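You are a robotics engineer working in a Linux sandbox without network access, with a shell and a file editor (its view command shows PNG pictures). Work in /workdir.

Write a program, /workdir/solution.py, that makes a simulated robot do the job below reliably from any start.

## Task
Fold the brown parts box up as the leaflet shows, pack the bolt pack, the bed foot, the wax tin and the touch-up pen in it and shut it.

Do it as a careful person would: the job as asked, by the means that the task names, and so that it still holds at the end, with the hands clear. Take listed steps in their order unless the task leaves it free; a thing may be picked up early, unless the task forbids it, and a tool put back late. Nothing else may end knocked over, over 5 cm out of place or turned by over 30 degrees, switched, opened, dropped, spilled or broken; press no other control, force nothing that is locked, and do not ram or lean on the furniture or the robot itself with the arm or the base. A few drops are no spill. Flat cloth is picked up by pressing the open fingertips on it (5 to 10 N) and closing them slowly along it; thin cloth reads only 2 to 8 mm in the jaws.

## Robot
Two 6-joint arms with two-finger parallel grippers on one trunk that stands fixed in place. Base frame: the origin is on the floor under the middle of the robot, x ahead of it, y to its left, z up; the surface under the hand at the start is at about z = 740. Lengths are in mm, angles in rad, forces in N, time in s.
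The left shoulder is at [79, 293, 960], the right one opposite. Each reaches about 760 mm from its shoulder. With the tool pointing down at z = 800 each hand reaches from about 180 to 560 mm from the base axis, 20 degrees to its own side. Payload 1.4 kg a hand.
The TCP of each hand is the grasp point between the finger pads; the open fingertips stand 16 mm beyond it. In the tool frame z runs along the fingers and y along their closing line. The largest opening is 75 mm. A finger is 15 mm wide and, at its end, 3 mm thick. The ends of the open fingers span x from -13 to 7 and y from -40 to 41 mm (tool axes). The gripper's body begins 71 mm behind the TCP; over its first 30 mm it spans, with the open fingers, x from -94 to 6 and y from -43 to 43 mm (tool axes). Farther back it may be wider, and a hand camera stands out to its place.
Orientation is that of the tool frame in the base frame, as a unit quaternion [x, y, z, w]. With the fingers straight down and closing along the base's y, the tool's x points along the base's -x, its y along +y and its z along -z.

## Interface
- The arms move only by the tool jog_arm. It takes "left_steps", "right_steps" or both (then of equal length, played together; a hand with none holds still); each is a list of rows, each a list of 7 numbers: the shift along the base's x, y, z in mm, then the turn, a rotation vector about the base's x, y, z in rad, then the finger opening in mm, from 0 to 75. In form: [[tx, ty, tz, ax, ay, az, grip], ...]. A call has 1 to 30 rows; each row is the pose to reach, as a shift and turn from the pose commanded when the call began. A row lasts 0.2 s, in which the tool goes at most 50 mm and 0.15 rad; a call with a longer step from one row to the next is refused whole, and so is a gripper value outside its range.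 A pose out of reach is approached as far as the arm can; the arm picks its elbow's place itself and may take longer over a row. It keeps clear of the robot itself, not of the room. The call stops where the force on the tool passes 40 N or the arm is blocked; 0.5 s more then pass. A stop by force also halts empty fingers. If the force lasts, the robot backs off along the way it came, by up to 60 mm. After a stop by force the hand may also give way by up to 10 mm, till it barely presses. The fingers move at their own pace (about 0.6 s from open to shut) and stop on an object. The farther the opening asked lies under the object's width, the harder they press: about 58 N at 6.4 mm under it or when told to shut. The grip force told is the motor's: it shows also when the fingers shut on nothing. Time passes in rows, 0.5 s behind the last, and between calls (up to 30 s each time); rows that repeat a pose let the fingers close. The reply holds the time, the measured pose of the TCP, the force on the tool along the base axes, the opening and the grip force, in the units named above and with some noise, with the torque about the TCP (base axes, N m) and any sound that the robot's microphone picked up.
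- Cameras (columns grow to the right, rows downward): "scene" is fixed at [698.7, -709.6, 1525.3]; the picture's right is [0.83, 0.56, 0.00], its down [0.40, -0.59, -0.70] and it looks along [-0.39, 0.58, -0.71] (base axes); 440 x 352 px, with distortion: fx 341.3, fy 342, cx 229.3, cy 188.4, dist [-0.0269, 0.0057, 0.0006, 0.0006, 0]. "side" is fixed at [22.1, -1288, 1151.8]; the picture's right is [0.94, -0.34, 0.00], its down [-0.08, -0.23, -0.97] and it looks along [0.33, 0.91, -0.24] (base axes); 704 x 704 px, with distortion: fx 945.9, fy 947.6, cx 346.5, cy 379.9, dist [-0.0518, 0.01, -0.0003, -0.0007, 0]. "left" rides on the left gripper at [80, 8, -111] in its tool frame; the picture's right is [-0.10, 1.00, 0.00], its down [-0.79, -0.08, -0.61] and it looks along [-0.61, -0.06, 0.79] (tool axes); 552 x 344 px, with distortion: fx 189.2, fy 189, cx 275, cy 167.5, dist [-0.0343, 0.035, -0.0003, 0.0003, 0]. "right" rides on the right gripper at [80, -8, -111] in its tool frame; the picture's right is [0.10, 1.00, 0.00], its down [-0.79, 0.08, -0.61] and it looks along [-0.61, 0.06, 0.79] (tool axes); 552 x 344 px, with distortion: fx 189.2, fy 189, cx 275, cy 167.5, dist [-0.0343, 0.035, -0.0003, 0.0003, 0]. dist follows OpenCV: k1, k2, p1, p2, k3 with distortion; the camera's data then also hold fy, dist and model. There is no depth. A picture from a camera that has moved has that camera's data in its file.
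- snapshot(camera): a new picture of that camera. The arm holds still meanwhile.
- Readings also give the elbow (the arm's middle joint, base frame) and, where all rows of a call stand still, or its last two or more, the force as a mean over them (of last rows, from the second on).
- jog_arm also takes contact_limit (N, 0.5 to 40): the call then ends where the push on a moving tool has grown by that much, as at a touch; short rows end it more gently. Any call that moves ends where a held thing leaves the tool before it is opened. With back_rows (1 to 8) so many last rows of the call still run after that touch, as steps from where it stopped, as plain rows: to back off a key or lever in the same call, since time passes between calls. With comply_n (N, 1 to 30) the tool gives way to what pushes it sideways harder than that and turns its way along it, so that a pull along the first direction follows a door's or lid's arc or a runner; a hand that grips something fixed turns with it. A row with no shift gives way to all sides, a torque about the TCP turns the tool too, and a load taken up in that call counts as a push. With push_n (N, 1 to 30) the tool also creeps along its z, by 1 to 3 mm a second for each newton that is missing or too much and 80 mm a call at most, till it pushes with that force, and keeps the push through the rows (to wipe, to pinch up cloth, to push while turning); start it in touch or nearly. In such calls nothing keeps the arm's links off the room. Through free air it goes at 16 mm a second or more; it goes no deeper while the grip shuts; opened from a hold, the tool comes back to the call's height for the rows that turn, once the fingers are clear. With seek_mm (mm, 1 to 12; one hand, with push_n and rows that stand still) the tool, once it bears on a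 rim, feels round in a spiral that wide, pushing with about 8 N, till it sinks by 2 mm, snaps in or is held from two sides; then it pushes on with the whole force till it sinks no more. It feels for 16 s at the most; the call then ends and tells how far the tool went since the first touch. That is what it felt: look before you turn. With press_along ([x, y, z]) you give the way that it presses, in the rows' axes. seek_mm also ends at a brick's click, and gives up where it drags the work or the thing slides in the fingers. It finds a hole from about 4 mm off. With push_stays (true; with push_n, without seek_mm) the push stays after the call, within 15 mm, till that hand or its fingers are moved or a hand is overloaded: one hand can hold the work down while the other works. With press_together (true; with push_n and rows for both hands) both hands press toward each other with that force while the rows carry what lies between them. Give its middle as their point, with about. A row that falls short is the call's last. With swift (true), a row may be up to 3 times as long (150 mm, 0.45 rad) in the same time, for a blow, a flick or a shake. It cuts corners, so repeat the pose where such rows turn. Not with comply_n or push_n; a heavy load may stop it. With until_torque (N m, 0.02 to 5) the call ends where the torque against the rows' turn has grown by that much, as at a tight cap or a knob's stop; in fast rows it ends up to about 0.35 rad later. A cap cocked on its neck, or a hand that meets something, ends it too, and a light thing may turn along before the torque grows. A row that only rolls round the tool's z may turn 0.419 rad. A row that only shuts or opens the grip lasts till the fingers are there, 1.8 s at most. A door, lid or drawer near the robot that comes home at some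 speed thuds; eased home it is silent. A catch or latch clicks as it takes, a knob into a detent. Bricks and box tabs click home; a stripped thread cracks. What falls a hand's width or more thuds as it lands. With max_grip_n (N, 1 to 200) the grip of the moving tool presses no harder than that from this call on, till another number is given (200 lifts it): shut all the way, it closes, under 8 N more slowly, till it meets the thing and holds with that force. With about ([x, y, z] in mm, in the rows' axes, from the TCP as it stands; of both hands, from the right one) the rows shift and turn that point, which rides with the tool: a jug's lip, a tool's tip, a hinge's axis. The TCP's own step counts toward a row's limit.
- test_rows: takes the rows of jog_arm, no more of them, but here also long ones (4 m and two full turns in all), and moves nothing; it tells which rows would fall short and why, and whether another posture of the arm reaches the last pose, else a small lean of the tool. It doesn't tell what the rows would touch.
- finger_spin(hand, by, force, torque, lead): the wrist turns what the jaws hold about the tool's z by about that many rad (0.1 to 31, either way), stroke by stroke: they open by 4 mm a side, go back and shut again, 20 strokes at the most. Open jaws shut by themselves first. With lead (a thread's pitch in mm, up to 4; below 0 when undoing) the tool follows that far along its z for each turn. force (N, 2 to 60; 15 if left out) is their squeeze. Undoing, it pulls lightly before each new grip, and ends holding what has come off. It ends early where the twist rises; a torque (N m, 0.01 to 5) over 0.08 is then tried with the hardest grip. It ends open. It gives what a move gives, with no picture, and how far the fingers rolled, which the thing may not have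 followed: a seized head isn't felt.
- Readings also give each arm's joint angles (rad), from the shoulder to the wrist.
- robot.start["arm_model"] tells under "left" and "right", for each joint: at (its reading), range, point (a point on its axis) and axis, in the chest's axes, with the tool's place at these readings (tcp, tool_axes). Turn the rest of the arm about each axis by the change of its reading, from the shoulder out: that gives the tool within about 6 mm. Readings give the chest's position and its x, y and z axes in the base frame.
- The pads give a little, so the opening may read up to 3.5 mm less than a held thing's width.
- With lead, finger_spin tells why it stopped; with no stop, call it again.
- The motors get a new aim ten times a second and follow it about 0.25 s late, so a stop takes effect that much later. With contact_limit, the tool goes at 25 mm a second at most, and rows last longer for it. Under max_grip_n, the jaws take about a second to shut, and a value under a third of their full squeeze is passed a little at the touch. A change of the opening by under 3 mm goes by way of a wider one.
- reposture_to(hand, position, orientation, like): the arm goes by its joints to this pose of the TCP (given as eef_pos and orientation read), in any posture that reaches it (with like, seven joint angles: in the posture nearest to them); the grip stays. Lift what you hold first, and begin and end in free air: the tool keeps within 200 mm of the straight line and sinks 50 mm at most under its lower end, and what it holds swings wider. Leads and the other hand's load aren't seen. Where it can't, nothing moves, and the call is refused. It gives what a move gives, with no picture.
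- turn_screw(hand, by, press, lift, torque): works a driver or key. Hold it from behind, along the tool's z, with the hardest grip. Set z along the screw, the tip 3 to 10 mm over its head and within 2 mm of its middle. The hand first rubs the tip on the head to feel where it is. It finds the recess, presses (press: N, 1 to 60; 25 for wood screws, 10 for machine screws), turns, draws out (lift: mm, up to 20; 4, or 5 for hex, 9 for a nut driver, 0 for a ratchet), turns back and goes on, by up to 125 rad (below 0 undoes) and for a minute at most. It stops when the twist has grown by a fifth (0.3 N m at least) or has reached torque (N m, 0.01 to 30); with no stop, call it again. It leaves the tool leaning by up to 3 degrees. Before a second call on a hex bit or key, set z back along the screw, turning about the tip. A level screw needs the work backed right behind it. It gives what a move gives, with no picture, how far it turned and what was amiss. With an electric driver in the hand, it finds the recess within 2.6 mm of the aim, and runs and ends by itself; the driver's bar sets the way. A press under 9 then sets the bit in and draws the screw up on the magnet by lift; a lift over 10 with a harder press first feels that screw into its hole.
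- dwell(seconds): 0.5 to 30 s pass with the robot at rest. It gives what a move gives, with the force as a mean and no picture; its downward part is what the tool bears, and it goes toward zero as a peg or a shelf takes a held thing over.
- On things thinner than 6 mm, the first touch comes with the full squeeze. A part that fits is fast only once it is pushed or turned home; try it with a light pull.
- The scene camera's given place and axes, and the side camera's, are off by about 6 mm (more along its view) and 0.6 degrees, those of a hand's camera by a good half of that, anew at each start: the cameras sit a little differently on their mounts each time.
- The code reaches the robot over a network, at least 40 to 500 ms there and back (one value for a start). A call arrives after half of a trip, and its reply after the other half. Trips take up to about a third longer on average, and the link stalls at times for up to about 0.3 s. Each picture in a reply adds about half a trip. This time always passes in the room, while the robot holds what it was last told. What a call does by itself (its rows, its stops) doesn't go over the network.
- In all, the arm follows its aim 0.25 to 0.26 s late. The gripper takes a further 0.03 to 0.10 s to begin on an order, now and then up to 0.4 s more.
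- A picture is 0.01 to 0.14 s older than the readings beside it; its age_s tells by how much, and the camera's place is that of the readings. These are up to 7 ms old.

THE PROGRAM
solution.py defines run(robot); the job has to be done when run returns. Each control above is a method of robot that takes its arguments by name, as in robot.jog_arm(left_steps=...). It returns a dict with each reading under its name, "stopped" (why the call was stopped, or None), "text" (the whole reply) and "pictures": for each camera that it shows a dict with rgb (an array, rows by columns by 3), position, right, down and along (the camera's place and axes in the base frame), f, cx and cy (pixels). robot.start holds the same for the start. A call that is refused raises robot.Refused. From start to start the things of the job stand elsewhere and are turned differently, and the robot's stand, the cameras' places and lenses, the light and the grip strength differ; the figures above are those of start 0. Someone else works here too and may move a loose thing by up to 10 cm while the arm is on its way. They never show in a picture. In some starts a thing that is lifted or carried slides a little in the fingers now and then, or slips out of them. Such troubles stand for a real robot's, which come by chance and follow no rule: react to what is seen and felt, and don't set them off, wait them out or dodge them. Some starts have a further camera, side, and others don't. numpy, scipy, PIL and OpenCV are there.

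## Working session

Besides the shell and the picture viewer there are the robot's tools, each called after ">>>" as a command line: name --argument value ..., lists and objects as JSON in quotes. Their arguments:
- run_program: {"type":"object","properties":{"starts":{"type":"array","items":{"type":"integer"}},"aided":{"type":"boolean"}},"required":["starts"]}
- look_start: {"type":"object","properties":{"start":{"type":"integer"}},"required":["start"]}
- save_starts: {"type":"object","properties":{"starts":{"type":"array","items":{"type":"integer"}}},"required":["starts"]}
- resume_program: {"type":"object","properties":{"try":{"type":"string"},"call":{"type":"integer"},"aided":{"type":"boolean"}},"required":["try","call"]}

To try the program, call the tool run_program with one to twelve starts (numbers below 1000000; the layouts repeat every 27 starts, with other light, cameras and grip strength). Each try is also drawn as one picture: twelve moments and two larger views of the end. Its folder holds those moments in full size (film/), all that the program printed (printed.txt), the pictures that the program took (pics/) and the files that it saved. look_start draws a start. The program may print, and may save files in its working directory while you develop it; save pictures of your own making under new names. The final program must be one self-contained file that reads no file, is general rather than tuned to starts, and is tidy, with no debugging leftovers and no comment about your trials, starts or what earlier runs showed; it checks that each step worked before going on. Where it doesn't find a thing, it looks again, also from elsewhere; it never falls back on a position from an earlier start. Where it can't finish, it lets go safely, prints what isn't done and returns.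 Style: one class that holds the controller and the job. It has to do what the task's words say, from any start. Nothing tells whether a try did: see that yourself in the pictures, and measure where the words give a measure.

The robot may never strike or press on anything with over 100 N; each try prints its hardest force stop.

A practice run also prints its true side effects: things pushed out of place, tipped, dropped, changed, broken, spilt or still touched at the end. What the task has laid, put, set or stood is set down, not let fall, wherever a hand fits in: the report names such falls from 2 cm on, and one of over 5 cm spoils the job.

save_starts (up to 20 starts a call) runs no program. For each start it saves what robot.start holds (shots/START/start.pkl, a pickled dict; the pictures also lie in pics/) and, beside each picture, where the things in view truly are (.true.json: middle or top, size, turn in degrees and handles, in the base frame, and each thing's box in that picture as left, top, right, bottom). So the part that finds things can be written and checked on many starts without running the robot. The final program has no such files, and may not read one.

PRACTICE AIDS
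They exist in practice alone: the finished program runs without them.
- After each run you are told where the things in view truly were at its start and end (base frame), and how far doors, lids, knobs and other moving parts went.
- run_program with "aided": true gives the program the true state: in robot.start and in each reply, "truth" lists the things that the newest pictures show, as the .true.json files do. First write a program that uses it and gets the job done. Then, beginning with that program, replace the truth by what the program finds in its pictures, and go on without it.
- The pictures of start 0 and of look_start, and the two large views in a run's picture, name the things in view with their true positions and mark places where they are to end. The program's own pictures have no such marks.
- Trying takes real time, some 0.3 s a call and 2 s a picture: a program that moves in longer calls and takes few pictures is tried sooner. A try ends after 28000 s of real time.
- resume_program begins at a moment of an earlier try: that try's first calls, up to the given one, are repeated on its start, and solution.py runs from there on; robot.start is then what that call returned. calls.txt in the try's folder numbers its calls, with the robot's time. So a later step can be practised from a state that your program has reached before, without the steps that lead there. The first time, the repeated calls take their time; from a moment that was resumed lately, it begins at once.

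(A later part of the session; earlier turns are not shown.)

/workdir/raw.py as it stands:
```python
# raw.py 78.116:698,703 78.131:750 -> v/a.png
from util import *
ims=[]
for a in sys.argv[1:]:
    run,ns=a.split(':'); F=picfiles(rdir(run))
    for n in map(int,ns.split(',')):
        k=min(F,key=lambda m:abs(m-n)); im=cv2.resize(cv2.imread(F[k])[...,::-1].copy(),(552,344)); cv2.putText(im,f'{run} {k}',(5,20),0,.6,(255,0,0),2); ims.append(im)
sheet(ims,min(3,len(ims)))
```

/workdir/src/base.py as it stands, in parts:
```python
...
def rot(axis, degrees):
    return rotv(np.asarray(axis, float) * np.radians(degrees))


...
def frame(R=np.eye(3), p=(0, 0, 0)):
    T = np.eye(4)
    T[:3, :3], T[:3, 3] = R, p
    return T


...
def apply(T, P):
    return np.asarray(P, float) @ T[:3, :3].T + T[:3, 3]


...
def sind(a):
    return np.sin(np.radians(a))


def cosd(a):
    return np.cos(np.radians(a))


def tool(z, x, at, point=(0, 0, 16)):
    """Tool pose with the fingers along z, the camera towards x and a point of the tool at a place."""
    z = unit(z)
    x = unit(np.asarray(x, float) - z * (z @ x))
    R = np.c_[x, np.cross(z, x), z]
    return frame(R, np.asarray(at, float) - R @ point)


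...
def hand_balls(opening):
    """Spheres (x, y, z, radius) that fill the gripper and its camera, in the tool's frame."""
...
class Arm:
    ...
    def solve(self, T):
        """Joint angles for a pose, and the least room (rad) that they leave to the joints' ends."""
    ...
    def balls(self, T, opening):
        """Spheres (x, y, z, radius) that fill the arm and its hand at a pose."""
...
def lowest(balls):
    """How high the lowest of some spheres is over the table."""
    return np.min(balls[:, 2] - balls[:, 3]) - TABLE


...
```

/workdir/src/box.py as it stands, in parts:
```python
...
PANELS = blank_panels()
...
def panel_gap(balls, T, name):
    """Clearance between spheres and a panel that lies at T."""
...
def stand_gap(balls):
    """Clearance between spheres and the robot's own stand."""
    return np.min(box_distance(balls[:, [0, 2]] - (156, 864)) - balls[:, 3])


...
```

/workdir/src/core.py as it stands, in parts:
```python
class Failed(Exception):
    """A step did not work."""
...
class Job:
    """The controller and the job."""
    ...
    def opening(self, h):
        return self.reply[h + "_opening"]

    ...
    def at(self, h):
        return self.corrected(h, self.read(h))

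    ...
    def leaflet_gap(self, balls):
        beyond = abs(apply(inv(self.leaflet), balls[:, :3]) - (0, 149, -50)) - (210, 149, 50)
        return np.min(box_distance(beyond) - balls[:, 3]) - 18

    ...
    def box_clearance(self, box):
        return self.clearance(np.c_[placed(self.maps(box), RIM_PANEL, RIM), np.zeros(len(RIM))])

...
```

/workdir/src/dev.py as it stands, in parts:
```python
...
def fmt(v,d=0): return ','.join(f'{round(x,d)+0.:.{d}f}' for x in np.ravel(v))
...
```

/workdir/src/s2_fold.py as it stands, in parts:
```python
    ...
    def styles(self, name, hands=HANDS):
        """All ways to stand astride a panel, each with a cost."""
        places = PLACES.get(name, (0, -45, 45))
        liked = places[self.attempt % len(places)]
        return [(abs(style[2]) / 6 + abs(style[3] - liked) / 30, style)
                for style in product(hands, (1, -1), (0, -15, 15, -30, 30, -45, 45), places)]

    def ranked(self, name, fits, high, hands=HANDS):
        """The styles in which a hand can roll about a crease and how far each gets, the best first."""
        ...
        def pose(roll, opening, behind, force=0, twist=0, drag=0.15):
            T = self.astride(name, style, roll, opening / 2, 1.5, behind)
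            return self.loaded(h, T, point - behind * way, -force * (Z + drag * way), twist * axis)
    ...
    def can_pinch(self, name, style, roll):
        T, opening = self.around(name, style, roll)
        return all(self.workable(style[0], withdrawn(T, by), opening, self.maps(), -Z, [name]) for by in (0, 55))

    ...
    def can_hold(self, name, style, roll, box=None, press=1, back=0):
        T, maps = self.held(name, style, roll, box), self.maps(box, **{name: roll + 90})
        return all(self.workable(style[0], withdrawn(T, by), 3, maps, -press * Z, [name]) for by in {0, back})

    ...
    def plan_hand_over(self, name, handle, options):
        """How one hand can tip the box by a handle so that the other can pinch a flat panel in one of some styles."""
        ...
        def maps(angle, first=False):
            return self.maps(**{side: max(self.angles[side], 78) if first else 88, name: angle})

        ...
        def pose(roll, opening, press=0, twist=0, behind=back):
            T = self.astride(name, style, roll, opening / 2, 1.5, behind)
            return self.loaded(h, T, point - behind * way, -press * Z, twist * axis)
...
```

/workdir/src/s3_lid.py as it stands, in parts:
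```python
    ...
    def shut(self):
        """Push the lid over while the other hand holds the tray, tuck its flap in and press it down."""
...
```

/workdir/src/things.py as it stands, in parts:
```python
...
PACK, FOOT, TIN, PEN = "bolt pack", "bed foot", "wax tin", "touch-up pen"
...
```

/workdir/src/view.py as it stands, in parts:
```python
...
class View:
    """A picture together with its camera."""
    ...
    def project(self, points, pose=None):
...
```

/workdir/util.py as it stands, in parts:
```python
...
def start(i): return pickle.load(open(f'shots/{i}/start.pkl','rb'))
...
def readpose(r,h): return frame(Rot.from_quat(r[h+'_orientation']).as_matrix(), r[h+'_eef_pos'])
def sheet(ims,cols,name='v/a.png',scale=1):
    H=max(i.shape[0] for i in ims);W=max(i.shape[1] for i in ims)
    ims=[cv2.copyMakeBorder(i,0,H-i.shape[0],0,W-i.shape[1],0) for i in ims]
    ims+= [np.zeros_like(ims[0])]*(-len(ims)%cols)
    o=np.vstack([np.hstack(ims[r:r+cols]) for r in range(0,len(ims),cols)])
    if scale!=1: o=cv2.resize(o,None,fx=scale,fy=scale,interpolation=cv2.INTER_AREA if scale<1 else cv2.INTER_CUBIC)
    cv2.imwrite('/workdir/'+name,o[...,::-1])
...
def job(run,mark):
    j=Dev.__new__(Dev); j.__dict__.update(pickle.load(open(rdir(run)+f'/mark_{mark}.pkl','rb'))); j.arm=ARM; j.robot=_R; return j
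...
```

```bash
cd /workdir && for s in 1 8 11; do grep -v '^close' runs/079_start$s/log.txt | cut -c1-150; done
```

```text
bed foot 687.89697629805
TRIAL 35 24 4 land -1,2 pitch 35,35 roll 24 tip moved -21 item 0,751
TRIAL 35 0 4 land -3,1 pitch 36,35 roll 0 tip moved -20 item 0,751
TRIAL 35 -25 4 land 1,3 pitch 35,34 roll -25 tip moved -22 item 0,751
  !! 58 ['right OOR: row 3 (row 3: joint 6 at its end (1 is at the shoulder); short by 6.0 mm and 0.14 rad)']
  !! 59 ['right OOR: row 1 (row 1: joint 6 at its end (1 is at the shoulder); short by 4.0 mm and 0.087 rad)']
  !! 63 ['right OOR: row 2 (row 2: joint 6 at its end (1 is at the shoulder); short by 4.0 mm and 0.087 rad)']
  !! 64 ['right OOR: row 2 (row 2: joint 6 at its end (1 is at the shoulder); short by 5.0 mm and 0.087 rad)']
  !! 65 ['right OOR: row 2 (row 2: joint 6 at its end (1 is at the shoulder); short by 5.0 mm and 0.087 rad)']
  !! 66 ['right OOR: row 2 (row 2: joint 6 at its end (1 is at the shoulder); short by 5.0 mm and 0.087 rad)']
TRIAL 35 -45 4 land -14,3 pitch 38,41 roll -13 tip moved -34 item -2,751
TRIAL 28 24 4 land -15,3 pitch 33,35 roll 50 tip moved -33 item 4,751
TRIAL 41 24 4 land -30,-17 pitch 49,49 roll 46 tip moved -23 item 0,751
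TRIAL 41 0 4 land -20,1 pitch 46,48 roll 27 tip moved -32 item 2,751
TRIAL 41 -25 4 land -18,3 pitch 45,48 roll 5 tip moved -32 item 3,751
TRIAL 41 24 2 land -16,5 pitch 45,47 roll 48 tip moved -30 item 0,751
  !! 114 ['right OOR: row 3 (row 3: the arm is stretched; short by 7.0 mm and 0.0 rad)']
  !! 115 ['right OOR: row 1 (row 1: the arm is stretched; short by 8.0 mm and 0.0 rad)']
TRIAL 48 0 2 land -27,14 pitch 51,53 roll 27 tip moved -34 item 0,751
TRIAL 48 0 4 land -42,-6 pitch 55,57 roll 25 tip moved -33 item 0,751
wax tin 644.936641631697
TRIAL 35 24 4 land 0,5 pitch 35,34 roll 24 tip moved -20 item 0,750
TRIAL 35 0 4 land 0,3 pitch 35,34 roll 0 tip moved -21 item 0,750
TRIAL 35 -25 4 land 1,6 pitch 35,34 roll -23 tip moved -20 item 0,750
  !! 57 ['left OOR: row 3 (row 3: joint 6 at its end (1 is at the shoulder); short by 7.0 mm and 0.14 rad)']
  !! 58 ['left OOR: row 1 (row 1: joint 6 at its end (1 is at the shoulder); short by 4.0 mm and 0.087 rad)']
  !! 62 ['left OOR: row 1 (row 1: joint 6 at its end (1 is at the shoulder); short by 3.0 mm and 0.052 rad)']
  !! 63 ['left OOR: row 1 (row 1: joint 6 at its end (1 is at the shoulder); short by 3.0 mm and 0.052 rad)']
  !! 64 ['left OOR: row 2 (row 2: joint 6 at its end (1 is at the shoulder); short by 5.0 mm and 0.087 rad)']
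  !! 65 ['left OOR: row 2 (row 2: joint 6 at its end (1 is at the shoulder); short by 5.0 mm and 0.087 rad)']
  !! 66 ['left OOR: row 2 (row 2: joint 6 at its end (1 is at the shoulder); short by 5.0 mm and 0.087 rad)']
TRIAL 35 -45 4 land -15,5 pitch 38,41 roll -10 tip moved -37 item -45,766
TRIAL 28 24 4 the wax tin is no longer where it was
TRIAL 41 24 4 the wax tin is no longer where it was
TRIAL 41 0 4 the wax tin is no longer where it was
TRIAL 41 -25 4 the wax tin is no longer where it was
TRIAL 41 24 2 the wax tin is no longer where it was
TRIAL 48 0 2 the wax tin is no longer where it was
TRIAL 48 0 4 the wax tin is no longer where it was
bolt pack 654.6112952694548
TRIAL 35 24 4 land 2,7 pitch 35,34 roll 24 tip moved -21 item 0,751
TRIAL 35 0 4 land 0,4 pitch 35,34 roll 0 tip moved -21 item -1,751
TRIAL 35 -25 4 land 2,6 pitch 35,34 roll -26 tip moved -21 item 0,751
  !! 56 ['right OOR: row 2 (row 2: joint 6 at its end (1 is at the shoulder); short by 5.0 mm and 0.087 rad)']
  !! 57 ['right OOR: row 1 (row 1: joint 6 at its end (1 is at the shoulder); short by 4.0 mm and 0.087 rad)']
  !! 58 ['right OOR: row 1 (row 1: joint 6 at its end (1 is at the shoulder); short by 5.0 mm and 0.087 rad)']
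TRIAL 35 -45 4 land -7,8 pitch 36,35 roll -30 tip moved -21 item 0,751
TRIAL 28 24 4 land -6,7 pitch 29,29 roll 38 tip moved -21 item -1,751
TRIAL 41 24 4 land -8,6 pitch 43,42 roll 37 tip moved -21 item 0,751
TRIAL 41 0 4 land -7,6 pitch 42,42 roll 13 tip moved -23 item 0,751
TRIAL 41 -25 4 land -9,5 pitch 42,42 roll -11 tip moved -21 item 0,751
TRIAL 41 24 2 land -7,8 pitch 42,42 roll 37 tip moved -22 item 0,751
TRIAL 48 0 2 land -9,6 pitch 50,48 roll 14 tip moved -18 item -12,751
TRIAL 48 0 4 land -12,5 pitch 50,49 roll 14 tip moved -19 item -15,751
```

```bash
cd /workdir && python3 - <<'E'
from util import *
ims=[]
for i in range(27):
    s=start(i)
    if 'side' not in s['pictures']: continue
    v=View(s['pictures']['side']); h='right' if v.pose[1,3]<0 else 'left'; T=readpose(s,h)
    c=v.project(apply(T,(0,0,-80))); k=np.linalg.norm(v.pose[:3,3]-T[:3,3])/v.focal[0]*1.8
    im=cv2.warpAffine(v.rgb.astype(np.uint8),np.array([[k,0,270-k*c[0]],[0,k,220-k*c[1]]]),(540,440),flags=cv2.INTER_CUBIC)
    im=(255*(im/255.)**.6).astype(np.uint8)
    for b in hand_balls(75)[-4:]:
        u=(v.project(apply(T,b[:3]))-c)*k+(270,220); cv2.circle(im,tuple(u.round().astype(int).tolist()),int(b[3]*1.8),(255,0,0),1)
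    ims.append(im)
    if len(ims)==3: break
sheet(ims,3)
E
```

```text
(no output)
```

View /workdir/v/a.png

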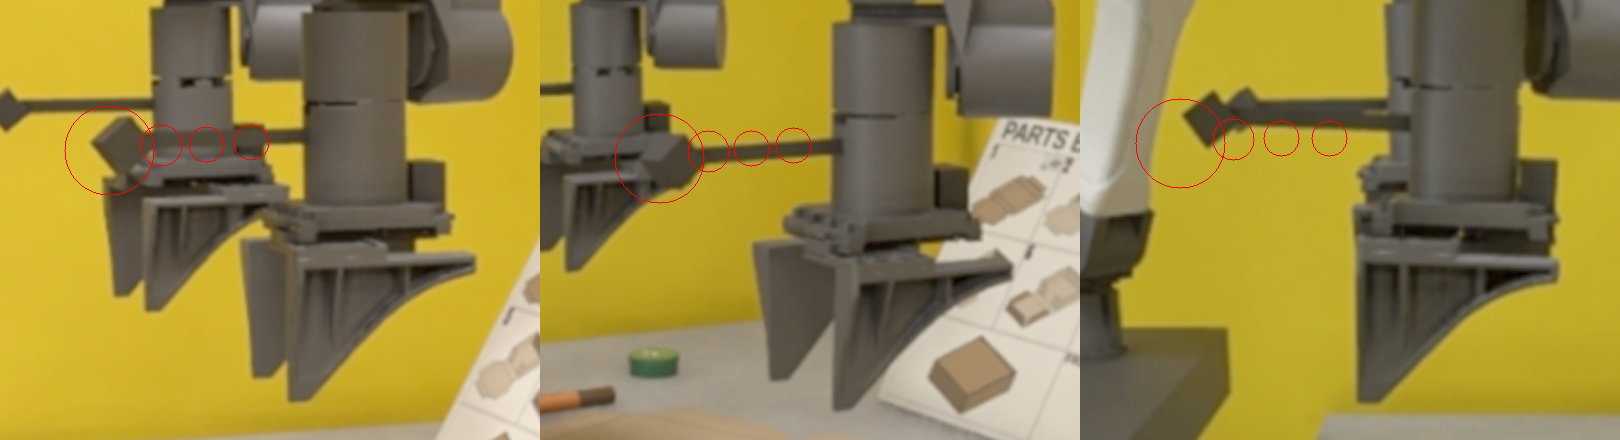

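```bash
cd /workdir
cat > t32.py <<'E'
from util import *
def why(j,h,T,opening,maps):
    a=j.arm[h]; b=a.balls(T,opening); bulk=b[b[:,3]>5]
    g=min((panel_gap(bulk,maps[k],k).min(),k,panel_gap(bulk,maps[k],k).argmin()-len(bulk)) for k in PANELS)
    return f'reach {a.solve(T)[1]:.2f} low {lowest(bulk):.0f} leaf {j.leaflet_gap(bulk):.0f} wall {j.wall-35-np.max(b[:,1]+b[:,3]):.0f} stand {stand_gap(bulk):.0f} box {g[0]:.0f} {g[1]} {g[2]}'
if __name__=='__main__':
    j=job('78.112',701); print(j.leaflet[:2], j.items[TIN][:3,3])
    for h,az in (('left',-19),('left',0),('left',-40),('right',33)):
        for lean in (20,28,36,43,50,53):
            d=rot(Z,az)@X; T=tool(d*sind(lean)-Z*cosd(lean),-d,j.items[TIN][:3,3]+13*Z)
            if j.arm[h].solve(T)[1]>0: print(h,az,lean,why(j,h,T,74,j.maps()))
    for run,m in (('78.115',947),('78.118',871),('78.109',847)):
        j=job(run,m); print(run,j.wall,j.box[:2,3],j.angles['back'],j.angles['lid'])
        class R(Rehearsal):
            pr=print
            def travel(s,h,goal,*a,**k):
                print('  travel',h,fmt(s.at(h)[:3,3]),why(s,h,s.at(h),s.opening(h),s.maps()),'\n     ->',fmt(goal[:3,3]),why(s,h,goal,0,s.maps())); super().travel(h,goal,*a,**k); raise Failed('ok')
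        try: Job.shut(R(j,j.box))
        except Failed as e: print(e)
E
python3 t32.py; sed -n 75,215p src/s2_fold.py | sed -n '/def hand_over/,/^    def [a-z_]*(self, name, [a-gi-z]/p' | head -90
```

```text
[[ -0.09   0.5   -0.86 756.  ]
 [ -1.    -0.04   0.08  50.  ]] [660.46  95.64 740.  ]
left -19 36 reach 0.16 low 37 leaf 81 wall 301 stand 115 box 16 wing+ -12
left -19 43 reach 0.45 low 27 leaf 86 wall 299 stand 131 box 11 wing+ -12
left -19 50 reach 0.70 low 8 leaf 90 wall 297 stand 138 box 10 back -12
left -19 53 reach 0.80 low -0 leaf 92 wall 297 stand 139 box 11 back -12
left 0 36 reach 0.10 low 37 leaf 86 wall 309 stand 108 box 9 side+ -12
left 0 43 reach 0.37 low 27 leaf 91 wall 308 stand 125 box -3 side+ -12
left 0 50 reach 0.61 low 8 leaf 96 wall 308 stand 133 box -6 back ear+ -12
left 0 53 reach 0.70 low -0 leaf 98 wall 309 stand 135 box -6 back ear+ -12
left -40 36 reach 0.08 low 37 leaf 69 wall 295 stand 108 box 38 flap -7
left -40 43 reach 0.35 low 27 leaf 73 wall 290 stand 127 box 38 flap -4
left -40 50 reach 0.58 low 8 leaf 77 wall 286 stand 135 box 19 wing+ -3
left -40 53 reach 0.68 low -0 leaf 78 wall 285 stand 137 box 10 wing+ -3
78.115 573.0 [421.37 -10.28] 38.567068809736156 0.8950709102683774
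stance left 13 z 0.1,-0.9,-0.5 cam -0.6,-0.4,0.7
  travel left 307,295,969 reach 0.31 low 240 leaf 480 wall 133 stand 183 box 79 flap -37 
     -> 392,255,837 reach 0.36 low 30 leaf 361 wall 45 stand 153 box 28 lid -39
  travel left 307,295,969 reach 0.31 low 240 leaf 480 wall 133 stand 183 box 79 flap -37 
     -> 307,295,969 reach 0.31 low 241 leaf 480 wall 133 stand 183 box 79 flap -37
ok
78.118 528.0 [421.2   -6.66] 35.90692235705047 5.9258597587164505
stance left 13 z 0.1,-0.9,-0.5 cam -0.8,-0.4,0.4
  travel left 307,295,969 reach 0.31 low 240 leaf 550 wall 88 stand 183 box 77 flap -37 
     -> 389,257,839 reach 0.37 low 47 leaf 446 wall 1 stand 128 box 28 lid -39
  travel left 307,295,969 reach 0.31 low 240 leaf 550 wall 88 stand 183 box 77 flap -37 
     -> 307,295,969 reach 0.31 low 241 leaf 551 wall 88 stand 183 box 78 flap -37
ok
78.109 628.0 [395.46 -14.32] 37.91769252708911 4.894780980374232
stance left 14 z 0.1,-0.9,-0.5 cam -0.8,-0.4,0.4
  travel left 399,-12,836 reach 0.28 low 111 leaf 309 wall 362 stand 139 box 82 inner -47 
     -> 356,246,843 reach 0.38 low 53 leaf 254 wall 113 stand 101 box 29 lid -39
  travel left 399,-12,836 reach 0.28 low 111 leaf 309 wall 362 stand 139 box 82 inner -47 
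     -> 307,295,969 reach 0.31 low 241 leaf 377 wall 188 stand 183 box 85 flap -37
ok
    def hand_over(self, name, options):
        """Tip the box up with one hand, pinch a flat panel in the air with the other and lay the box down again."""
        handle = HANDLES.get(name, "front")
        style, roll, high, tilt, hold, lean = self.plan_hand_over(name, handle, options)
        self.pr('bend',name,style,roll,round(high),'tilt',tilt,hold,round(lean))
        h, o, before, landed = style[0], hold[0], self.angles[handle], LANDING.get(name, 10)
        boxes = [self.tipped(name, t) for t in np.linspace(0, tilt, 6)]
        path = [self.held(handle, hold, lean, box) for box in boxes]
        with self.supposing(boxes[-1]):
            self.rest(h, path[::5], only_if_needed=True, via=self.maps(boxes[0]))
        self.pinch(handle, hold, lean)
        try:
            self.move({o: path})
            self.box = boxes[-1]
            self.glance(lift=12)
            self.pinch(name, style, roll)
        except Failed:
            self.draw_back(h)
            self.box = boxes[0]
            self.move({o: path[::-1]})
```

```bash
cd /workdir && sed -n '/    def ranked/,/    def hand_over/p' src/s2_fold.py; sed -n '/    def bend(/,/    def pin(/p' src/s2_fold.py; grep -n -E "^edge|obs" runs/078_start134/log.txt | cut -c1-140 | sed -n '1p;8,15p'
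```

```text
    def ranked(self, name, fits, high, hands=HANDS):
        """The styles in which a hand can roll about a crease and how far each gets, the best first."""
        options = []
        for cost, style in self.styles(name, hands):
            rolls = list(takewhile(lambda roll: fits(style, roll), np.linspace(10, high, 13)))
            if rolls:
                options.append((cost - rolls[-1], style, rolls[-1]))
        if not options:
            raise Cramped(f"no hand can reach the {name}")
        return [option[1:] for option in sorted(options)]

    def pry(self, name):
        """Pin the card at an ear's crease with one finger, catch the ear's end with the other and roll it up."""
        width, start, press = WIDTH[name], max(self.angles[name], 0), (15, 18, 13)[self.attempt % 3]
        flat, depth, span = start < 7, width * sind(start), width * cosd(start)
        steps = 3
        back = 3.2 * steps - 3.6
        tilt = -np.degrees(3.2 / (back + span))

        def fits(style, roll):
            T = self.astride(name, style, roll, span / 2, 1.5)
            return (abs(style[2]) < 20 and (roll != 10 or fits(style, tilt))
                    and self.workable(style[0], T, span + 10, self.maps(**{name: start + roll}), -12 * Z, [name])
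                    and self.arm[style[0]].solve(withdrawn(T, 70))[1] > 0.06)

        def pose(roll, opening, behind, force=0, twist=0, drag=0.15):
            T = self.astride(name, style, roll, opening / 2, 1.5, behind)
            return self.loaded(h, T, point - behind * way, -force * (Z + drag * way), twist * axis)
        style, top = self.ranked(name, fits, 42)[0]
        self.pr('pry',name,style,round(tilt),round(top))
        h, (point, axis, way) = style[0], self.crease(name, style[3])
        first = 75 - span - 7
        self.approach(h, withdrawn(pose(tilt, 75, first), 35 + depth), 75, [pose(top, span, 0, press)])
        self.confirm(h)
        self.move({h: withdrawn(pose(tilt, 75, first), 8)}, speed=12)
        self.settle(h, withdrawn(pose(tilt, 75, first), 8), 1)
        self.move({h: [shifted(pose(tilt, 75, first), -2 * Z), pose(tilt, 75, first, press, -20 * press, 0)]}, speed=8)
        self.move({h: pose(tilt, span + back, back, press, -15 * press)}, {h: span + back - 2}, hold=1)
        rolls = np.r_[tilt + 3, tilt + 6, np.linspace(tilt + 10, top, 7)]
        behind = back - 3.2 * np.minimum(np.arange(len(rolls)) // 2 + 1, steps)
        self.move({h: [pose(roll, span + b, b, press * (1 - roll / 130), EAR * min((roll - tilt) / 15, 1), 0.15 - roll / 200)
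                       for roll, b in zip(rolls, behind)]}, {h: span + behind - 2}, speed=45, spin=0.145)
        self.dbg('rolled',h)
        self.wait(4)
        self.move({h: pose(top - 10, span + 14, 0, 4)}, {h: 75}, hold=1)
        self.move({h: [pose(15, 75, 2), withdrawn(pose(15, 75, 2), 65)]})
        self.angles[name] = max(start, SET * (start + top - (20 if flat else 11)))

    def around(self, name, style, roll, shut=0):
        """The pose and opening of fingers that have shut by some share on a panel, the outer one clear of the table."""
        width, skew = WIDTH[name], roll + 90 - self.angles[name]
        aloft = self.crease(name)[0][2] > TABLE + 20
        spare = 21 if aloft else np.interp(skew, (10, 35), (21, 12))
        inner, outer = (1 - shut) * np.array([min(20 * sind(skew), width * sind(skew)) - spare,
                                              max(width * sind(skew), 0) + spare])
        up = max(width * cosd((1 - shut) * skew) - 26, 8 if aloft else (2 - outer * sind(roll)) / cosd(roll))
        return self.astride(name, style, roll, (inner + outer) / 2, up), min(outer - inner, 75)

    def can_pinch(self, name, style, roll):
        T, opening = self.around(name, style, roll)
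        return all(self.workable(style[0], withdrawn(T, by), opening, self.maps(), -Z, [name]) for by in (0, 55))

    def pinch(self, name, style, roll):
        """Pinch a panel that stands up a little, which turns it into line with the fingers."""
        h = style[0]
        T, opening = self.around(name, style, roll)
        self.travel(h, withdrawn(T, 55), opening)
        self.confirm(h)
        self.enter(h, T, 36)
        self.settle(h, T)
        poses, openings = zip(*(self.around(name, style, roll, shut) for shut in np.linspace(0, 1, 7)[1:]))
        self.move({h: poses}, {h: openings}, hold=2)
        self.dbg('pinched',h)
        if not 1 < self.opening(h) < 24:
            raise Failed(f"the fingers missed the {name}")
        self.angles[name] = roll + 90

    def held(self, name, style, roll, box=None):
        """The pose of a hand that pinches a panel."""
        return self.astride(name, style, roll, 0, WIDTH[name] - 26, box=box)

    def can_hold(self, name, style, roll, box=None, press=1, back=0):
        T, maps = self.held(name, style, roll, box), self.maps(box, **{name: roll + 90})
        return all(self.workable(style[0], withdrawn(T, by), 3, maps, -press * Z, [name]) for by in {0, back})

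    def tipped(self, name, tilt):
        """The box's pose when it is tipped so that a panel rises while the opposite edge stays on the table."""
        axis = self.crease("side+" if name == "inner" else name)[1]
        rim = placed(self.maps(), RIM_PANEL, RIM)
        pivot = rim[np.argmin(rim @ rot(axis, tilt)[2])]
        if pivot[0] < self.edge and axis[1] < -0.7:
            pivot, axis = np.array([self.edge, 0, TABLE]), -Y
        return about(pivot, axis, tilt) @ self.box

    def plan_hand_over(self, name, handle, options):
        """How one hand can tip the box by a handle so that the other can pinch a flat panel in one of some styles."""
        holds = {}

        def holders(tilt):
            if tilt not in holds:
                rolls = (-30, -20, -10) if "ear" in handle else (self.angles[handle] - 90,)
                holds[tilt] = [(cost - roll / 10, style, roll) for (cost, style), roll in product(self.styles(handle), rolls)
                               if all(self.can_hold(handle, style, roll, self.tipped(name, t), back=45) for t in (tilt, 0))
                               and self.can_pinch(handle, style, roll) and abs(style[2]) < (20 if "ear" in handle else 50)]
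            return holds[tilt]
        for (style, high), (tilt, roll) in product(options, TILTS):
            aloft, h = self.tipped(name, tilt), style[0]
            with self.supposing(aloft):
                if self.crease(name)[0][2] < TABLE + 38 or not self.can_pinch(name, style, roll):
                    continue
                T, opening = self.around(name, style, roll)
            landing = [(self.tipped(name, tilt * (1 - s)), roll + s * (LANDING.get(name, 10) - roll)) for s in (0, 0.5, 1)]
            if not all(self.can_hold(name, style, roll, box) for box, roll in landing):
                continue
            taker = np.vstack([self.arm[h].balls(withdrawn(T, by), opening) for by in (0, 55)])
            fitting = [(cost - min(room, 70) / 3, hold, lean) for cost, hold, lean in holders(tilt) if hold[0] != h
                       and (room := gap(taker, self.arm[hold[0]].balls(self.held(handle, hold, lean, aloft), 30))) > 38]
            if fitting:
                return style, roll, high, tilt, *min(fitting)[1:]
        raise Cramped(f"the hands have no room to pass the {name}")

    def hand_over(self, name, options):
    def bend(self, name, goal=152):
        """Turn a panel far over its crease and hold it there, since it will spring back."""
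        options = self.ranked(name, lambda style, roll: self.can_hold(name, style, roll, press=8), goal - 90)
        if self.angles[name] < 25:
            style, lo, hi = self.hand_over(name, options)
        else:
            lo = min(self.angles[name] - 55, 0)
            style, hi = next((option for option in options if self.can_pinch(name, option[0], lo)), options[0])
            self.pr('bend',name,style,round(lo),round(hi))
            self.rest(other_hand(style[0]), [self.held(name, style, roll) for roll in (lo, 20, hi)], only_if_needed=True)
            self.pinch(name, style, lo)
        h, (point, axis, _) = style[0], self.crease(name, style[3])
        rolls = np.linspace(lo + 5, hi, 12)
        loads = np.interp(rolls, (36, 48), (1, 2.6 if "side" in name else 1))
        self.move({h: [self.loaded(h, self.held(name, style, roll), point, -3 * load * Z, load * CREASE * axis)
                       for roll, load in zip(rolls, loads)]})
        self.wait(HOLD)
        self.dbg('held',h)
        self.angles[name] = 0.66 * (hi + 76)
        self.angles.update({ear: -8 for ear in PANELS if PANELS[ear][0] == name})
        path = [self.held(name, style, roll) for roll in np.linspace(hi, max(self.angles[name] - 90, 5), 10)]
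        self.move({h: path})
        self.move({h: withdrawn(path[-1], 3)}, {h: 36}, hold=1)
        self.move({h: withdrawn(path[-1], 50)})

    def pin(self, h, spot, lean=(0, -0.5), camera=(-1, 0), press=PRESS, beside=(), make_way=True):
1:edge 188.0 wall 723.0 leaflet 564,146 ['360,90', '360,90', '395,15', '380,175', '385,25'] [('bolt pack', 'err 3,2,0 z751'), ('bed foot', '
36:199 obs 0.93 box 355,85,-13 mv -1,-7,1 err 4,0,0,0 fe-=9(8)
40:215 obs 0.94 box 356,83,-13 mv 1,-2,0 err 4,0,0,0 fe-=24(26)
44:231 obs 0.93 box 357,85,-13 mv 1,2,0 err 4,1,0,0 fe-=44(47)
47:235 obs 0.93 box 357,85,-13 mv 0,0,0 err 4,1,0,0 s-=-0(0) fe-=44(47)
50:241 obs 0.94 box 358,86,-13 mv 0,1,0 err 4,0,0,0 s-=-2(0) fe-=46(47)
53:247 obs 0.94 box 358,86,-13 mv 0,0,0 err 4,0,0,0 s-=-2(0) fe-=46(47)
56:253 obs 0.94 box 358,86,-13 mv 0,0,0 err 4,0,0,0 s-=-2(0) fe-=46(47)
59:259 obs 0.94 box 358,86,-13 mv 0,0,0 err 4,0,0,0 s-=-2(0) fe-=46(47)
```

```bash
cd /workdir && cat > t33.py <<'E'
from t32 import *
j=job('78.134',237); name='side-'; handle='front ear-'
for ang in (25,35,39,42,46,55):
    j.angles[handle]=ang
    options=j.ranked(name,lambda style,roll:j.can_hold(name,style,roll,press=8),62)
    try: print(ang,j.plan_hand_over(name,handle,options))
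    except Failed as e: print(ang,e)
    for roll in (-30,-20,-10,0):
        st=[s for c,s in j.styles(handle) if j.can_pinch(handle,s,roll) and abs(s[2])<20]
        print('   ',roll,[(s[0][0],s[1],s[2]) for s in st])
E
python3 t33.py
```

```text
25 the hands have no room to pass the side-
    -30 [('l', 1, 0), ('l', 1, 15)]
    -20 [('l', 1, 0), ('l', 1, 15)]
    -10 [('l', 1, 0), ('l', 1, 15)]
    0 [('l', 1, 0), ('l', 1, 15)]
35 the hands have no room to pass the side-
    -30 [('l', 1, 0), ('l', 1, 15)]
    -20 [('l', 1, 0), ('l', 1, 15)]
    -10 [('l', 1, 0), ('l', 1, 15)]
    0 [('l', 1, 0), ('l', 1, 15)]
39 the hands have no room to pass the side-
    -30 [('l', 1, 0), ('l', 1, 15)]
    -20 [('l', 1, 0), ('l', 1, 15)]
    -10 [('l', 1, 0), ('l', 1, 15)]
    0 [('l', 1, 0), ('l', 1, 15)]
42 the hands have no room to pass the side-
    -30 [('l', 1, 0), ('l', 1, 15)]
    -20 [('l', 1, 0), ('l', 1, 15)]
    -10 [('l', 1, 0), ('l', 1, 15)]
    0 [('l', 1, 0), ('l', 1, 15)]
46 the hands have no room to pass the side-
    -30 [('l', 1, 0), ('l', 1, 15)]
    -20 [('l', 1, 0), ('l', 1, 15)]
    -10 [('l', 1, 0), ('l', 1, 15)]
    0 [('l', 1, 0), ('l', 1, 15)]
55 the hands have no room to pass the side-
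    -30 [('l', 1, 0), ('l', 1, 15)]
    -20 [('l', 1, 0), ('l', 1, 15)]
    -10 [('l', 1, 0), ('l', 1, 15)]
    0 [('l', 1, 0), ('l', 1, 15)]
```

```bash
cd /workdir && cat > t33.py <<'E'
from t32 import *
j=job('78.134',237); name='side-'; handle='front ear-'; j.angles[handle]=35
for yaw in (5,15,25):
  for y in (50,90,130):
    o=''
    for x in (340,355,370,385,400):
        j.box=np.diag([1,-1,1,1])@frame(rot(Z,yaw),(x,-y,740))
        try:
            options=j.ranked(name,lambda style,roll:j.can_hold(name,style,roll,press=8),62)
            r=j.plan_hand_over(name,handle,options); s=f'{r[2]:.0f}t{r[3]}'
        except Failed as e: s='--   '
        o+=f' {x}:{s}({j.box_clearance(j.box):3.0f})'
    print(yaw,y,o)
E
time python3 t33.py; sed -n '/    def pin(/,/    def sharpen(/p' src/s2_fold.py
```

```text
5 50  340:--   ( 20) 355:--   ( 35) 370:--   ( 50) 385:40t15( 46) 400:49t15( 32)
5 90  340:--   ( 20) 355:--   ( 35) 370:--   ( 50) 385:32t15( 43) 400:53t15( 28)
5 130  340:--   ( 20) 355:--   ( 35) 370:--   ( 50) 385:19t15( 40) 400:49t15( 25)
15 50  340:--   (-28) 355:--   (-13) 370:--   (  2) 385:58t25( 17) 400:58t25(  5)
15 90  340:--   (-28) 355:--   (-13) 370:--   (  2) 385:62t25( 16) 400:58t25(  1)
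15 130  340:--   (-28) 355:--   (-13) 370:--   (  2) 385:62t25( 13) 400:62t25( -2)
25 50  340:62t25(-70) 355:62t25(-55) 370:62t25(-40) 385:62t25(-25) 400:62t15(-19)
25 90  340:62t25(-70) 355:62t25(-55) 370:62t25(-40) 385:62t25(-25) 400:62t15(-22)
25 130  340:--   (-70) 355:62t25(-55) 370:62t25(-40) 385:62t25(-25) 400:--   (-24)
    def pin(self, h, spot, lean=(0, -0.5), camera=(-1, 0), press=PRESS, beside=(), make_way=True):
        """Hold the box down with a fingertip."""
        place, maps = apply(self.box, (*spot, 5)), self.maps()
        if make_way:
            self.rest(other_hand(h), [self.fingertip(h, place, lean, camera)], only_if_needed=True)
        R = self.stance(h, self.fingertip(h, place, lean, camera)[:3, :3], lambda R: [
            (tip_at(R, place), 0, maps, -press * Z, ()), (withdrawn(tip_at(R, place), 70), 0, maps, -Z, ())], beside)
        T = tip_at(R, place)
        self.travel(h, withdrawn(T, 70), 0)
        self.confirm(h)
        self.move({h: shifted(T, 7 * Z)})
        self.settle(h, shifted(T, 7 * Z))
        self.move({h: [self.arm[h].loaded(shifted(T, -3 * Z), (0, 0, 16), -f * Z) for f in np.linspace(0, press - 2, 5)]}, speed=12)

    def unpin(self, h):
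        T = self.at(h)
        self.move({h: [T, withdrawn(T, 80)]})

    def touching(self, name, R, spot, panel):
        """The pose, turned as R, in which the fingers touch a panel from outside with their tip over a spot of it."""
        balls = hand_balls(0)
        T = tip_at(R, apply(panel, (*spot, -50)))
        for _ in range(6):
            T = shifted(T, panel[:3, 2] * panel_gap(np.c_[apply(T, balls[:, :3]), balls[:, 3]], panel, name).min())
        return T

    def fingertip(self, h, place, lean=(0.25, -0.3), camera=(-1, 0.6)):
        """A pose with the shut fingers' tip at a place; y counts towards the hand's own side."""
        own = (1, 1 if h == "left" else -1, 1)
        return tool(np.multiply([*lean, -1], own), np.multiply([*camera, 0], own), place)

    def slide(self, goal):
        """Push the box over the table with a fingertip of each hand pressed on it.

        The fingers' friction hardly turns it on the spot: so it goes by a detour, and the finger that has farther
        to go presses harder.
        """
        turns, spots, creep = {}, {}, twist_to(self.box, goal)
        there, goal = goal, twisted(goal, 0.08 * creep + np.clip(creep, -2.5, 2.5))
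        detour = np.clip(4 * abs(creep[5]) - abs(creep[1]) / 2, 0, 25) * goal[:3, 1]
        via = max((shifted(blend(self.box, goal, 0.5), by) for by in (detour, -detour)), key=self.box_clearance)

        def riding(box, h, R, back):
            return box @ inv(via) @ withdrawn(tip_at(R, apply(via, spots[h])), back)

        def tips(box, back=0):
            return {h: riding(box, h, R, back) for h, R in turns.items()}

        def pressed(a, b, share):
            ways = {h: np.linalg.norm(apply(goal, spot) - apply(self.box, spot)) + 1 for h, spot in spots.items()}
            poses = tips(blend(a, b, share))
            for h, spot in spots.items():
                drag, press = apply(b, spot) - apply(a, spot), 3 + 10 * ways[h] / sum(ways.values())
                poses[h] = self.arm[h].loaded(poses[h], (0, 0, 16), press * (0.38 * drag / (np.linalg.norm(drag) + 3) - Z))
            return poses
        for h, y in ((self.front_hand, -40 if self.angles["front"] < 20 else -10), (self.lid_hand, 220)):
            spare = min(apply(box, (0, y, 0))[0] for box in (self.box, goal)) - self.edge
            spots[h] = (np.clip(25 - spare, 0, 50), y, 4)
            self.rest(other_hand(h), [self.fingertip(h, apply(self.box, spots[h]))], only_if_needed=True)
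        for h in spots:
            turns[h] = self.stance(h, self.fingertip(h, Z)[:3, :3], lambda R: (
                (riding(box, h, R, back), 0, self.maps(box), -9 * Z, ())
                for box in (self.box, via, goal) for back in (0, 70)), alone=True)
            self.travel(h, tips(self.box, 70)[h], 0)
            self.confirm(h)
        self.move(tips(self.box, 6))
        self.move(pressed(self.box, self.box, 0), speed=6)
        grips = {h: apply(inv(self.box) @ self.at(h), (0, 0, 16)) for h in spots}
        path = [pressed(*leg, share) for leg in ((self.box, via), (via, goal)) for share in np.linspace(0.2, 1, 5)]
        self.move({h: [poses[h] for poses in path] for h in spots}, speed=15)
        for _ in range(4):
            miss = {h: (apply(goal, grips[h]) - apply(self.at(h), (0, 0, 16))) * (1, 1, 0) for h in spots}
            if max(map(np.linalg.norm, miss.values())) < 4:
                break
            self.move({h: shifted(self.corrected(h, self.aim[h]), miss[h]) for h in spots}, speed=5)
        self.move({h: shifted(self.at(h), 3 * Z) for h in spots})
        self.box = there
        self.move(tips(goal, 70))

    def turn_ear(self, name, h, goal=138):
        """Pinch an ear from above and turn it in, while the other hand pins the box."""
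        side, point, way, _ = PANELS[name]
        up, o, start = PANELS[side][2], other_hand(h), self.angles[name]
        other = [self.arm[o].balls(T, self.opening(o)) for T in (self.at(o), self.aim[o])]

        def maps(angle, first=False):
            return self.maps(**{side: max(self.angles[side], 78) if first else 88, name: angle})

        def fits(grasp, angle, first=False):
            m = maps(angle, first)
            return all(self.workable(h, withdrawn(m[name] @ grasp, by), 30 * first, m, -Z, [name], other)
                       for by in ((0, 40) if first else (0,)))
        options = []
        for camera, lean in product((1, -1), (0, -10, -20, -30, 10)):
            grasp = tool(way * sind(lean) - up * cosd(lean), camera * way, point + 28 * way)
            lo = next((a for a in start + np.arange(0, 26, 5) if fits(grasp, a, True)), None)
            if lo is not None:
                hi = max(takewhile(lambda a: fits(grasp, a), np.linspace(lo, goal, 17)), default=lo)
                options.append((hi - lo / 2 - abs(lean) / 10, camera, lean, lo, hi, grasp))
        if not options:
            raise Cramped(f"the {h} hand cannot reach the {name}")
        *_, lo, hi, grasp = max(options)
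        self.pr('ear',name,max(options)[1:5])
        T = maps(lo, True)[name] @ grasp
        self.travel(h, withdrawn(T, 50), 40 + lo - start)
        self.confirm(h)
        self.enter(h, T, 34)
        self.settle(h, T)
        if self.fingers(h, 0) < 1:
            raise Failed(f"the fingers missed the {name}")
        axis = self.crease(name)[1]
        self.move({h: [self.arm[h].loaded(maps(a)[name] @ grasp, (0, 0, 0), -np.interp(a, (50, 90), (2, 9)) * Z, 100 * axis)
                       for a in np.linspace(lo + 8, hi, 20)]}, spin=0.145)
        self.wait(HOLD)
        self.dbg('turned',h)
        self.move({h: [maps(a)[name] @ grasp for a in np.linspace(hi, SET * hi, 10)]}, spin=0.145)
        self.fingers(h, 24)
        self.move({h: withdrawn(maps(SET * hi)[name] @ grasp, 50)})
        self.angles[name] = SET * hi

    def sharpen(self, name):
real	1m1.572s
user	1m1.611s
sys	0m0.052s
```

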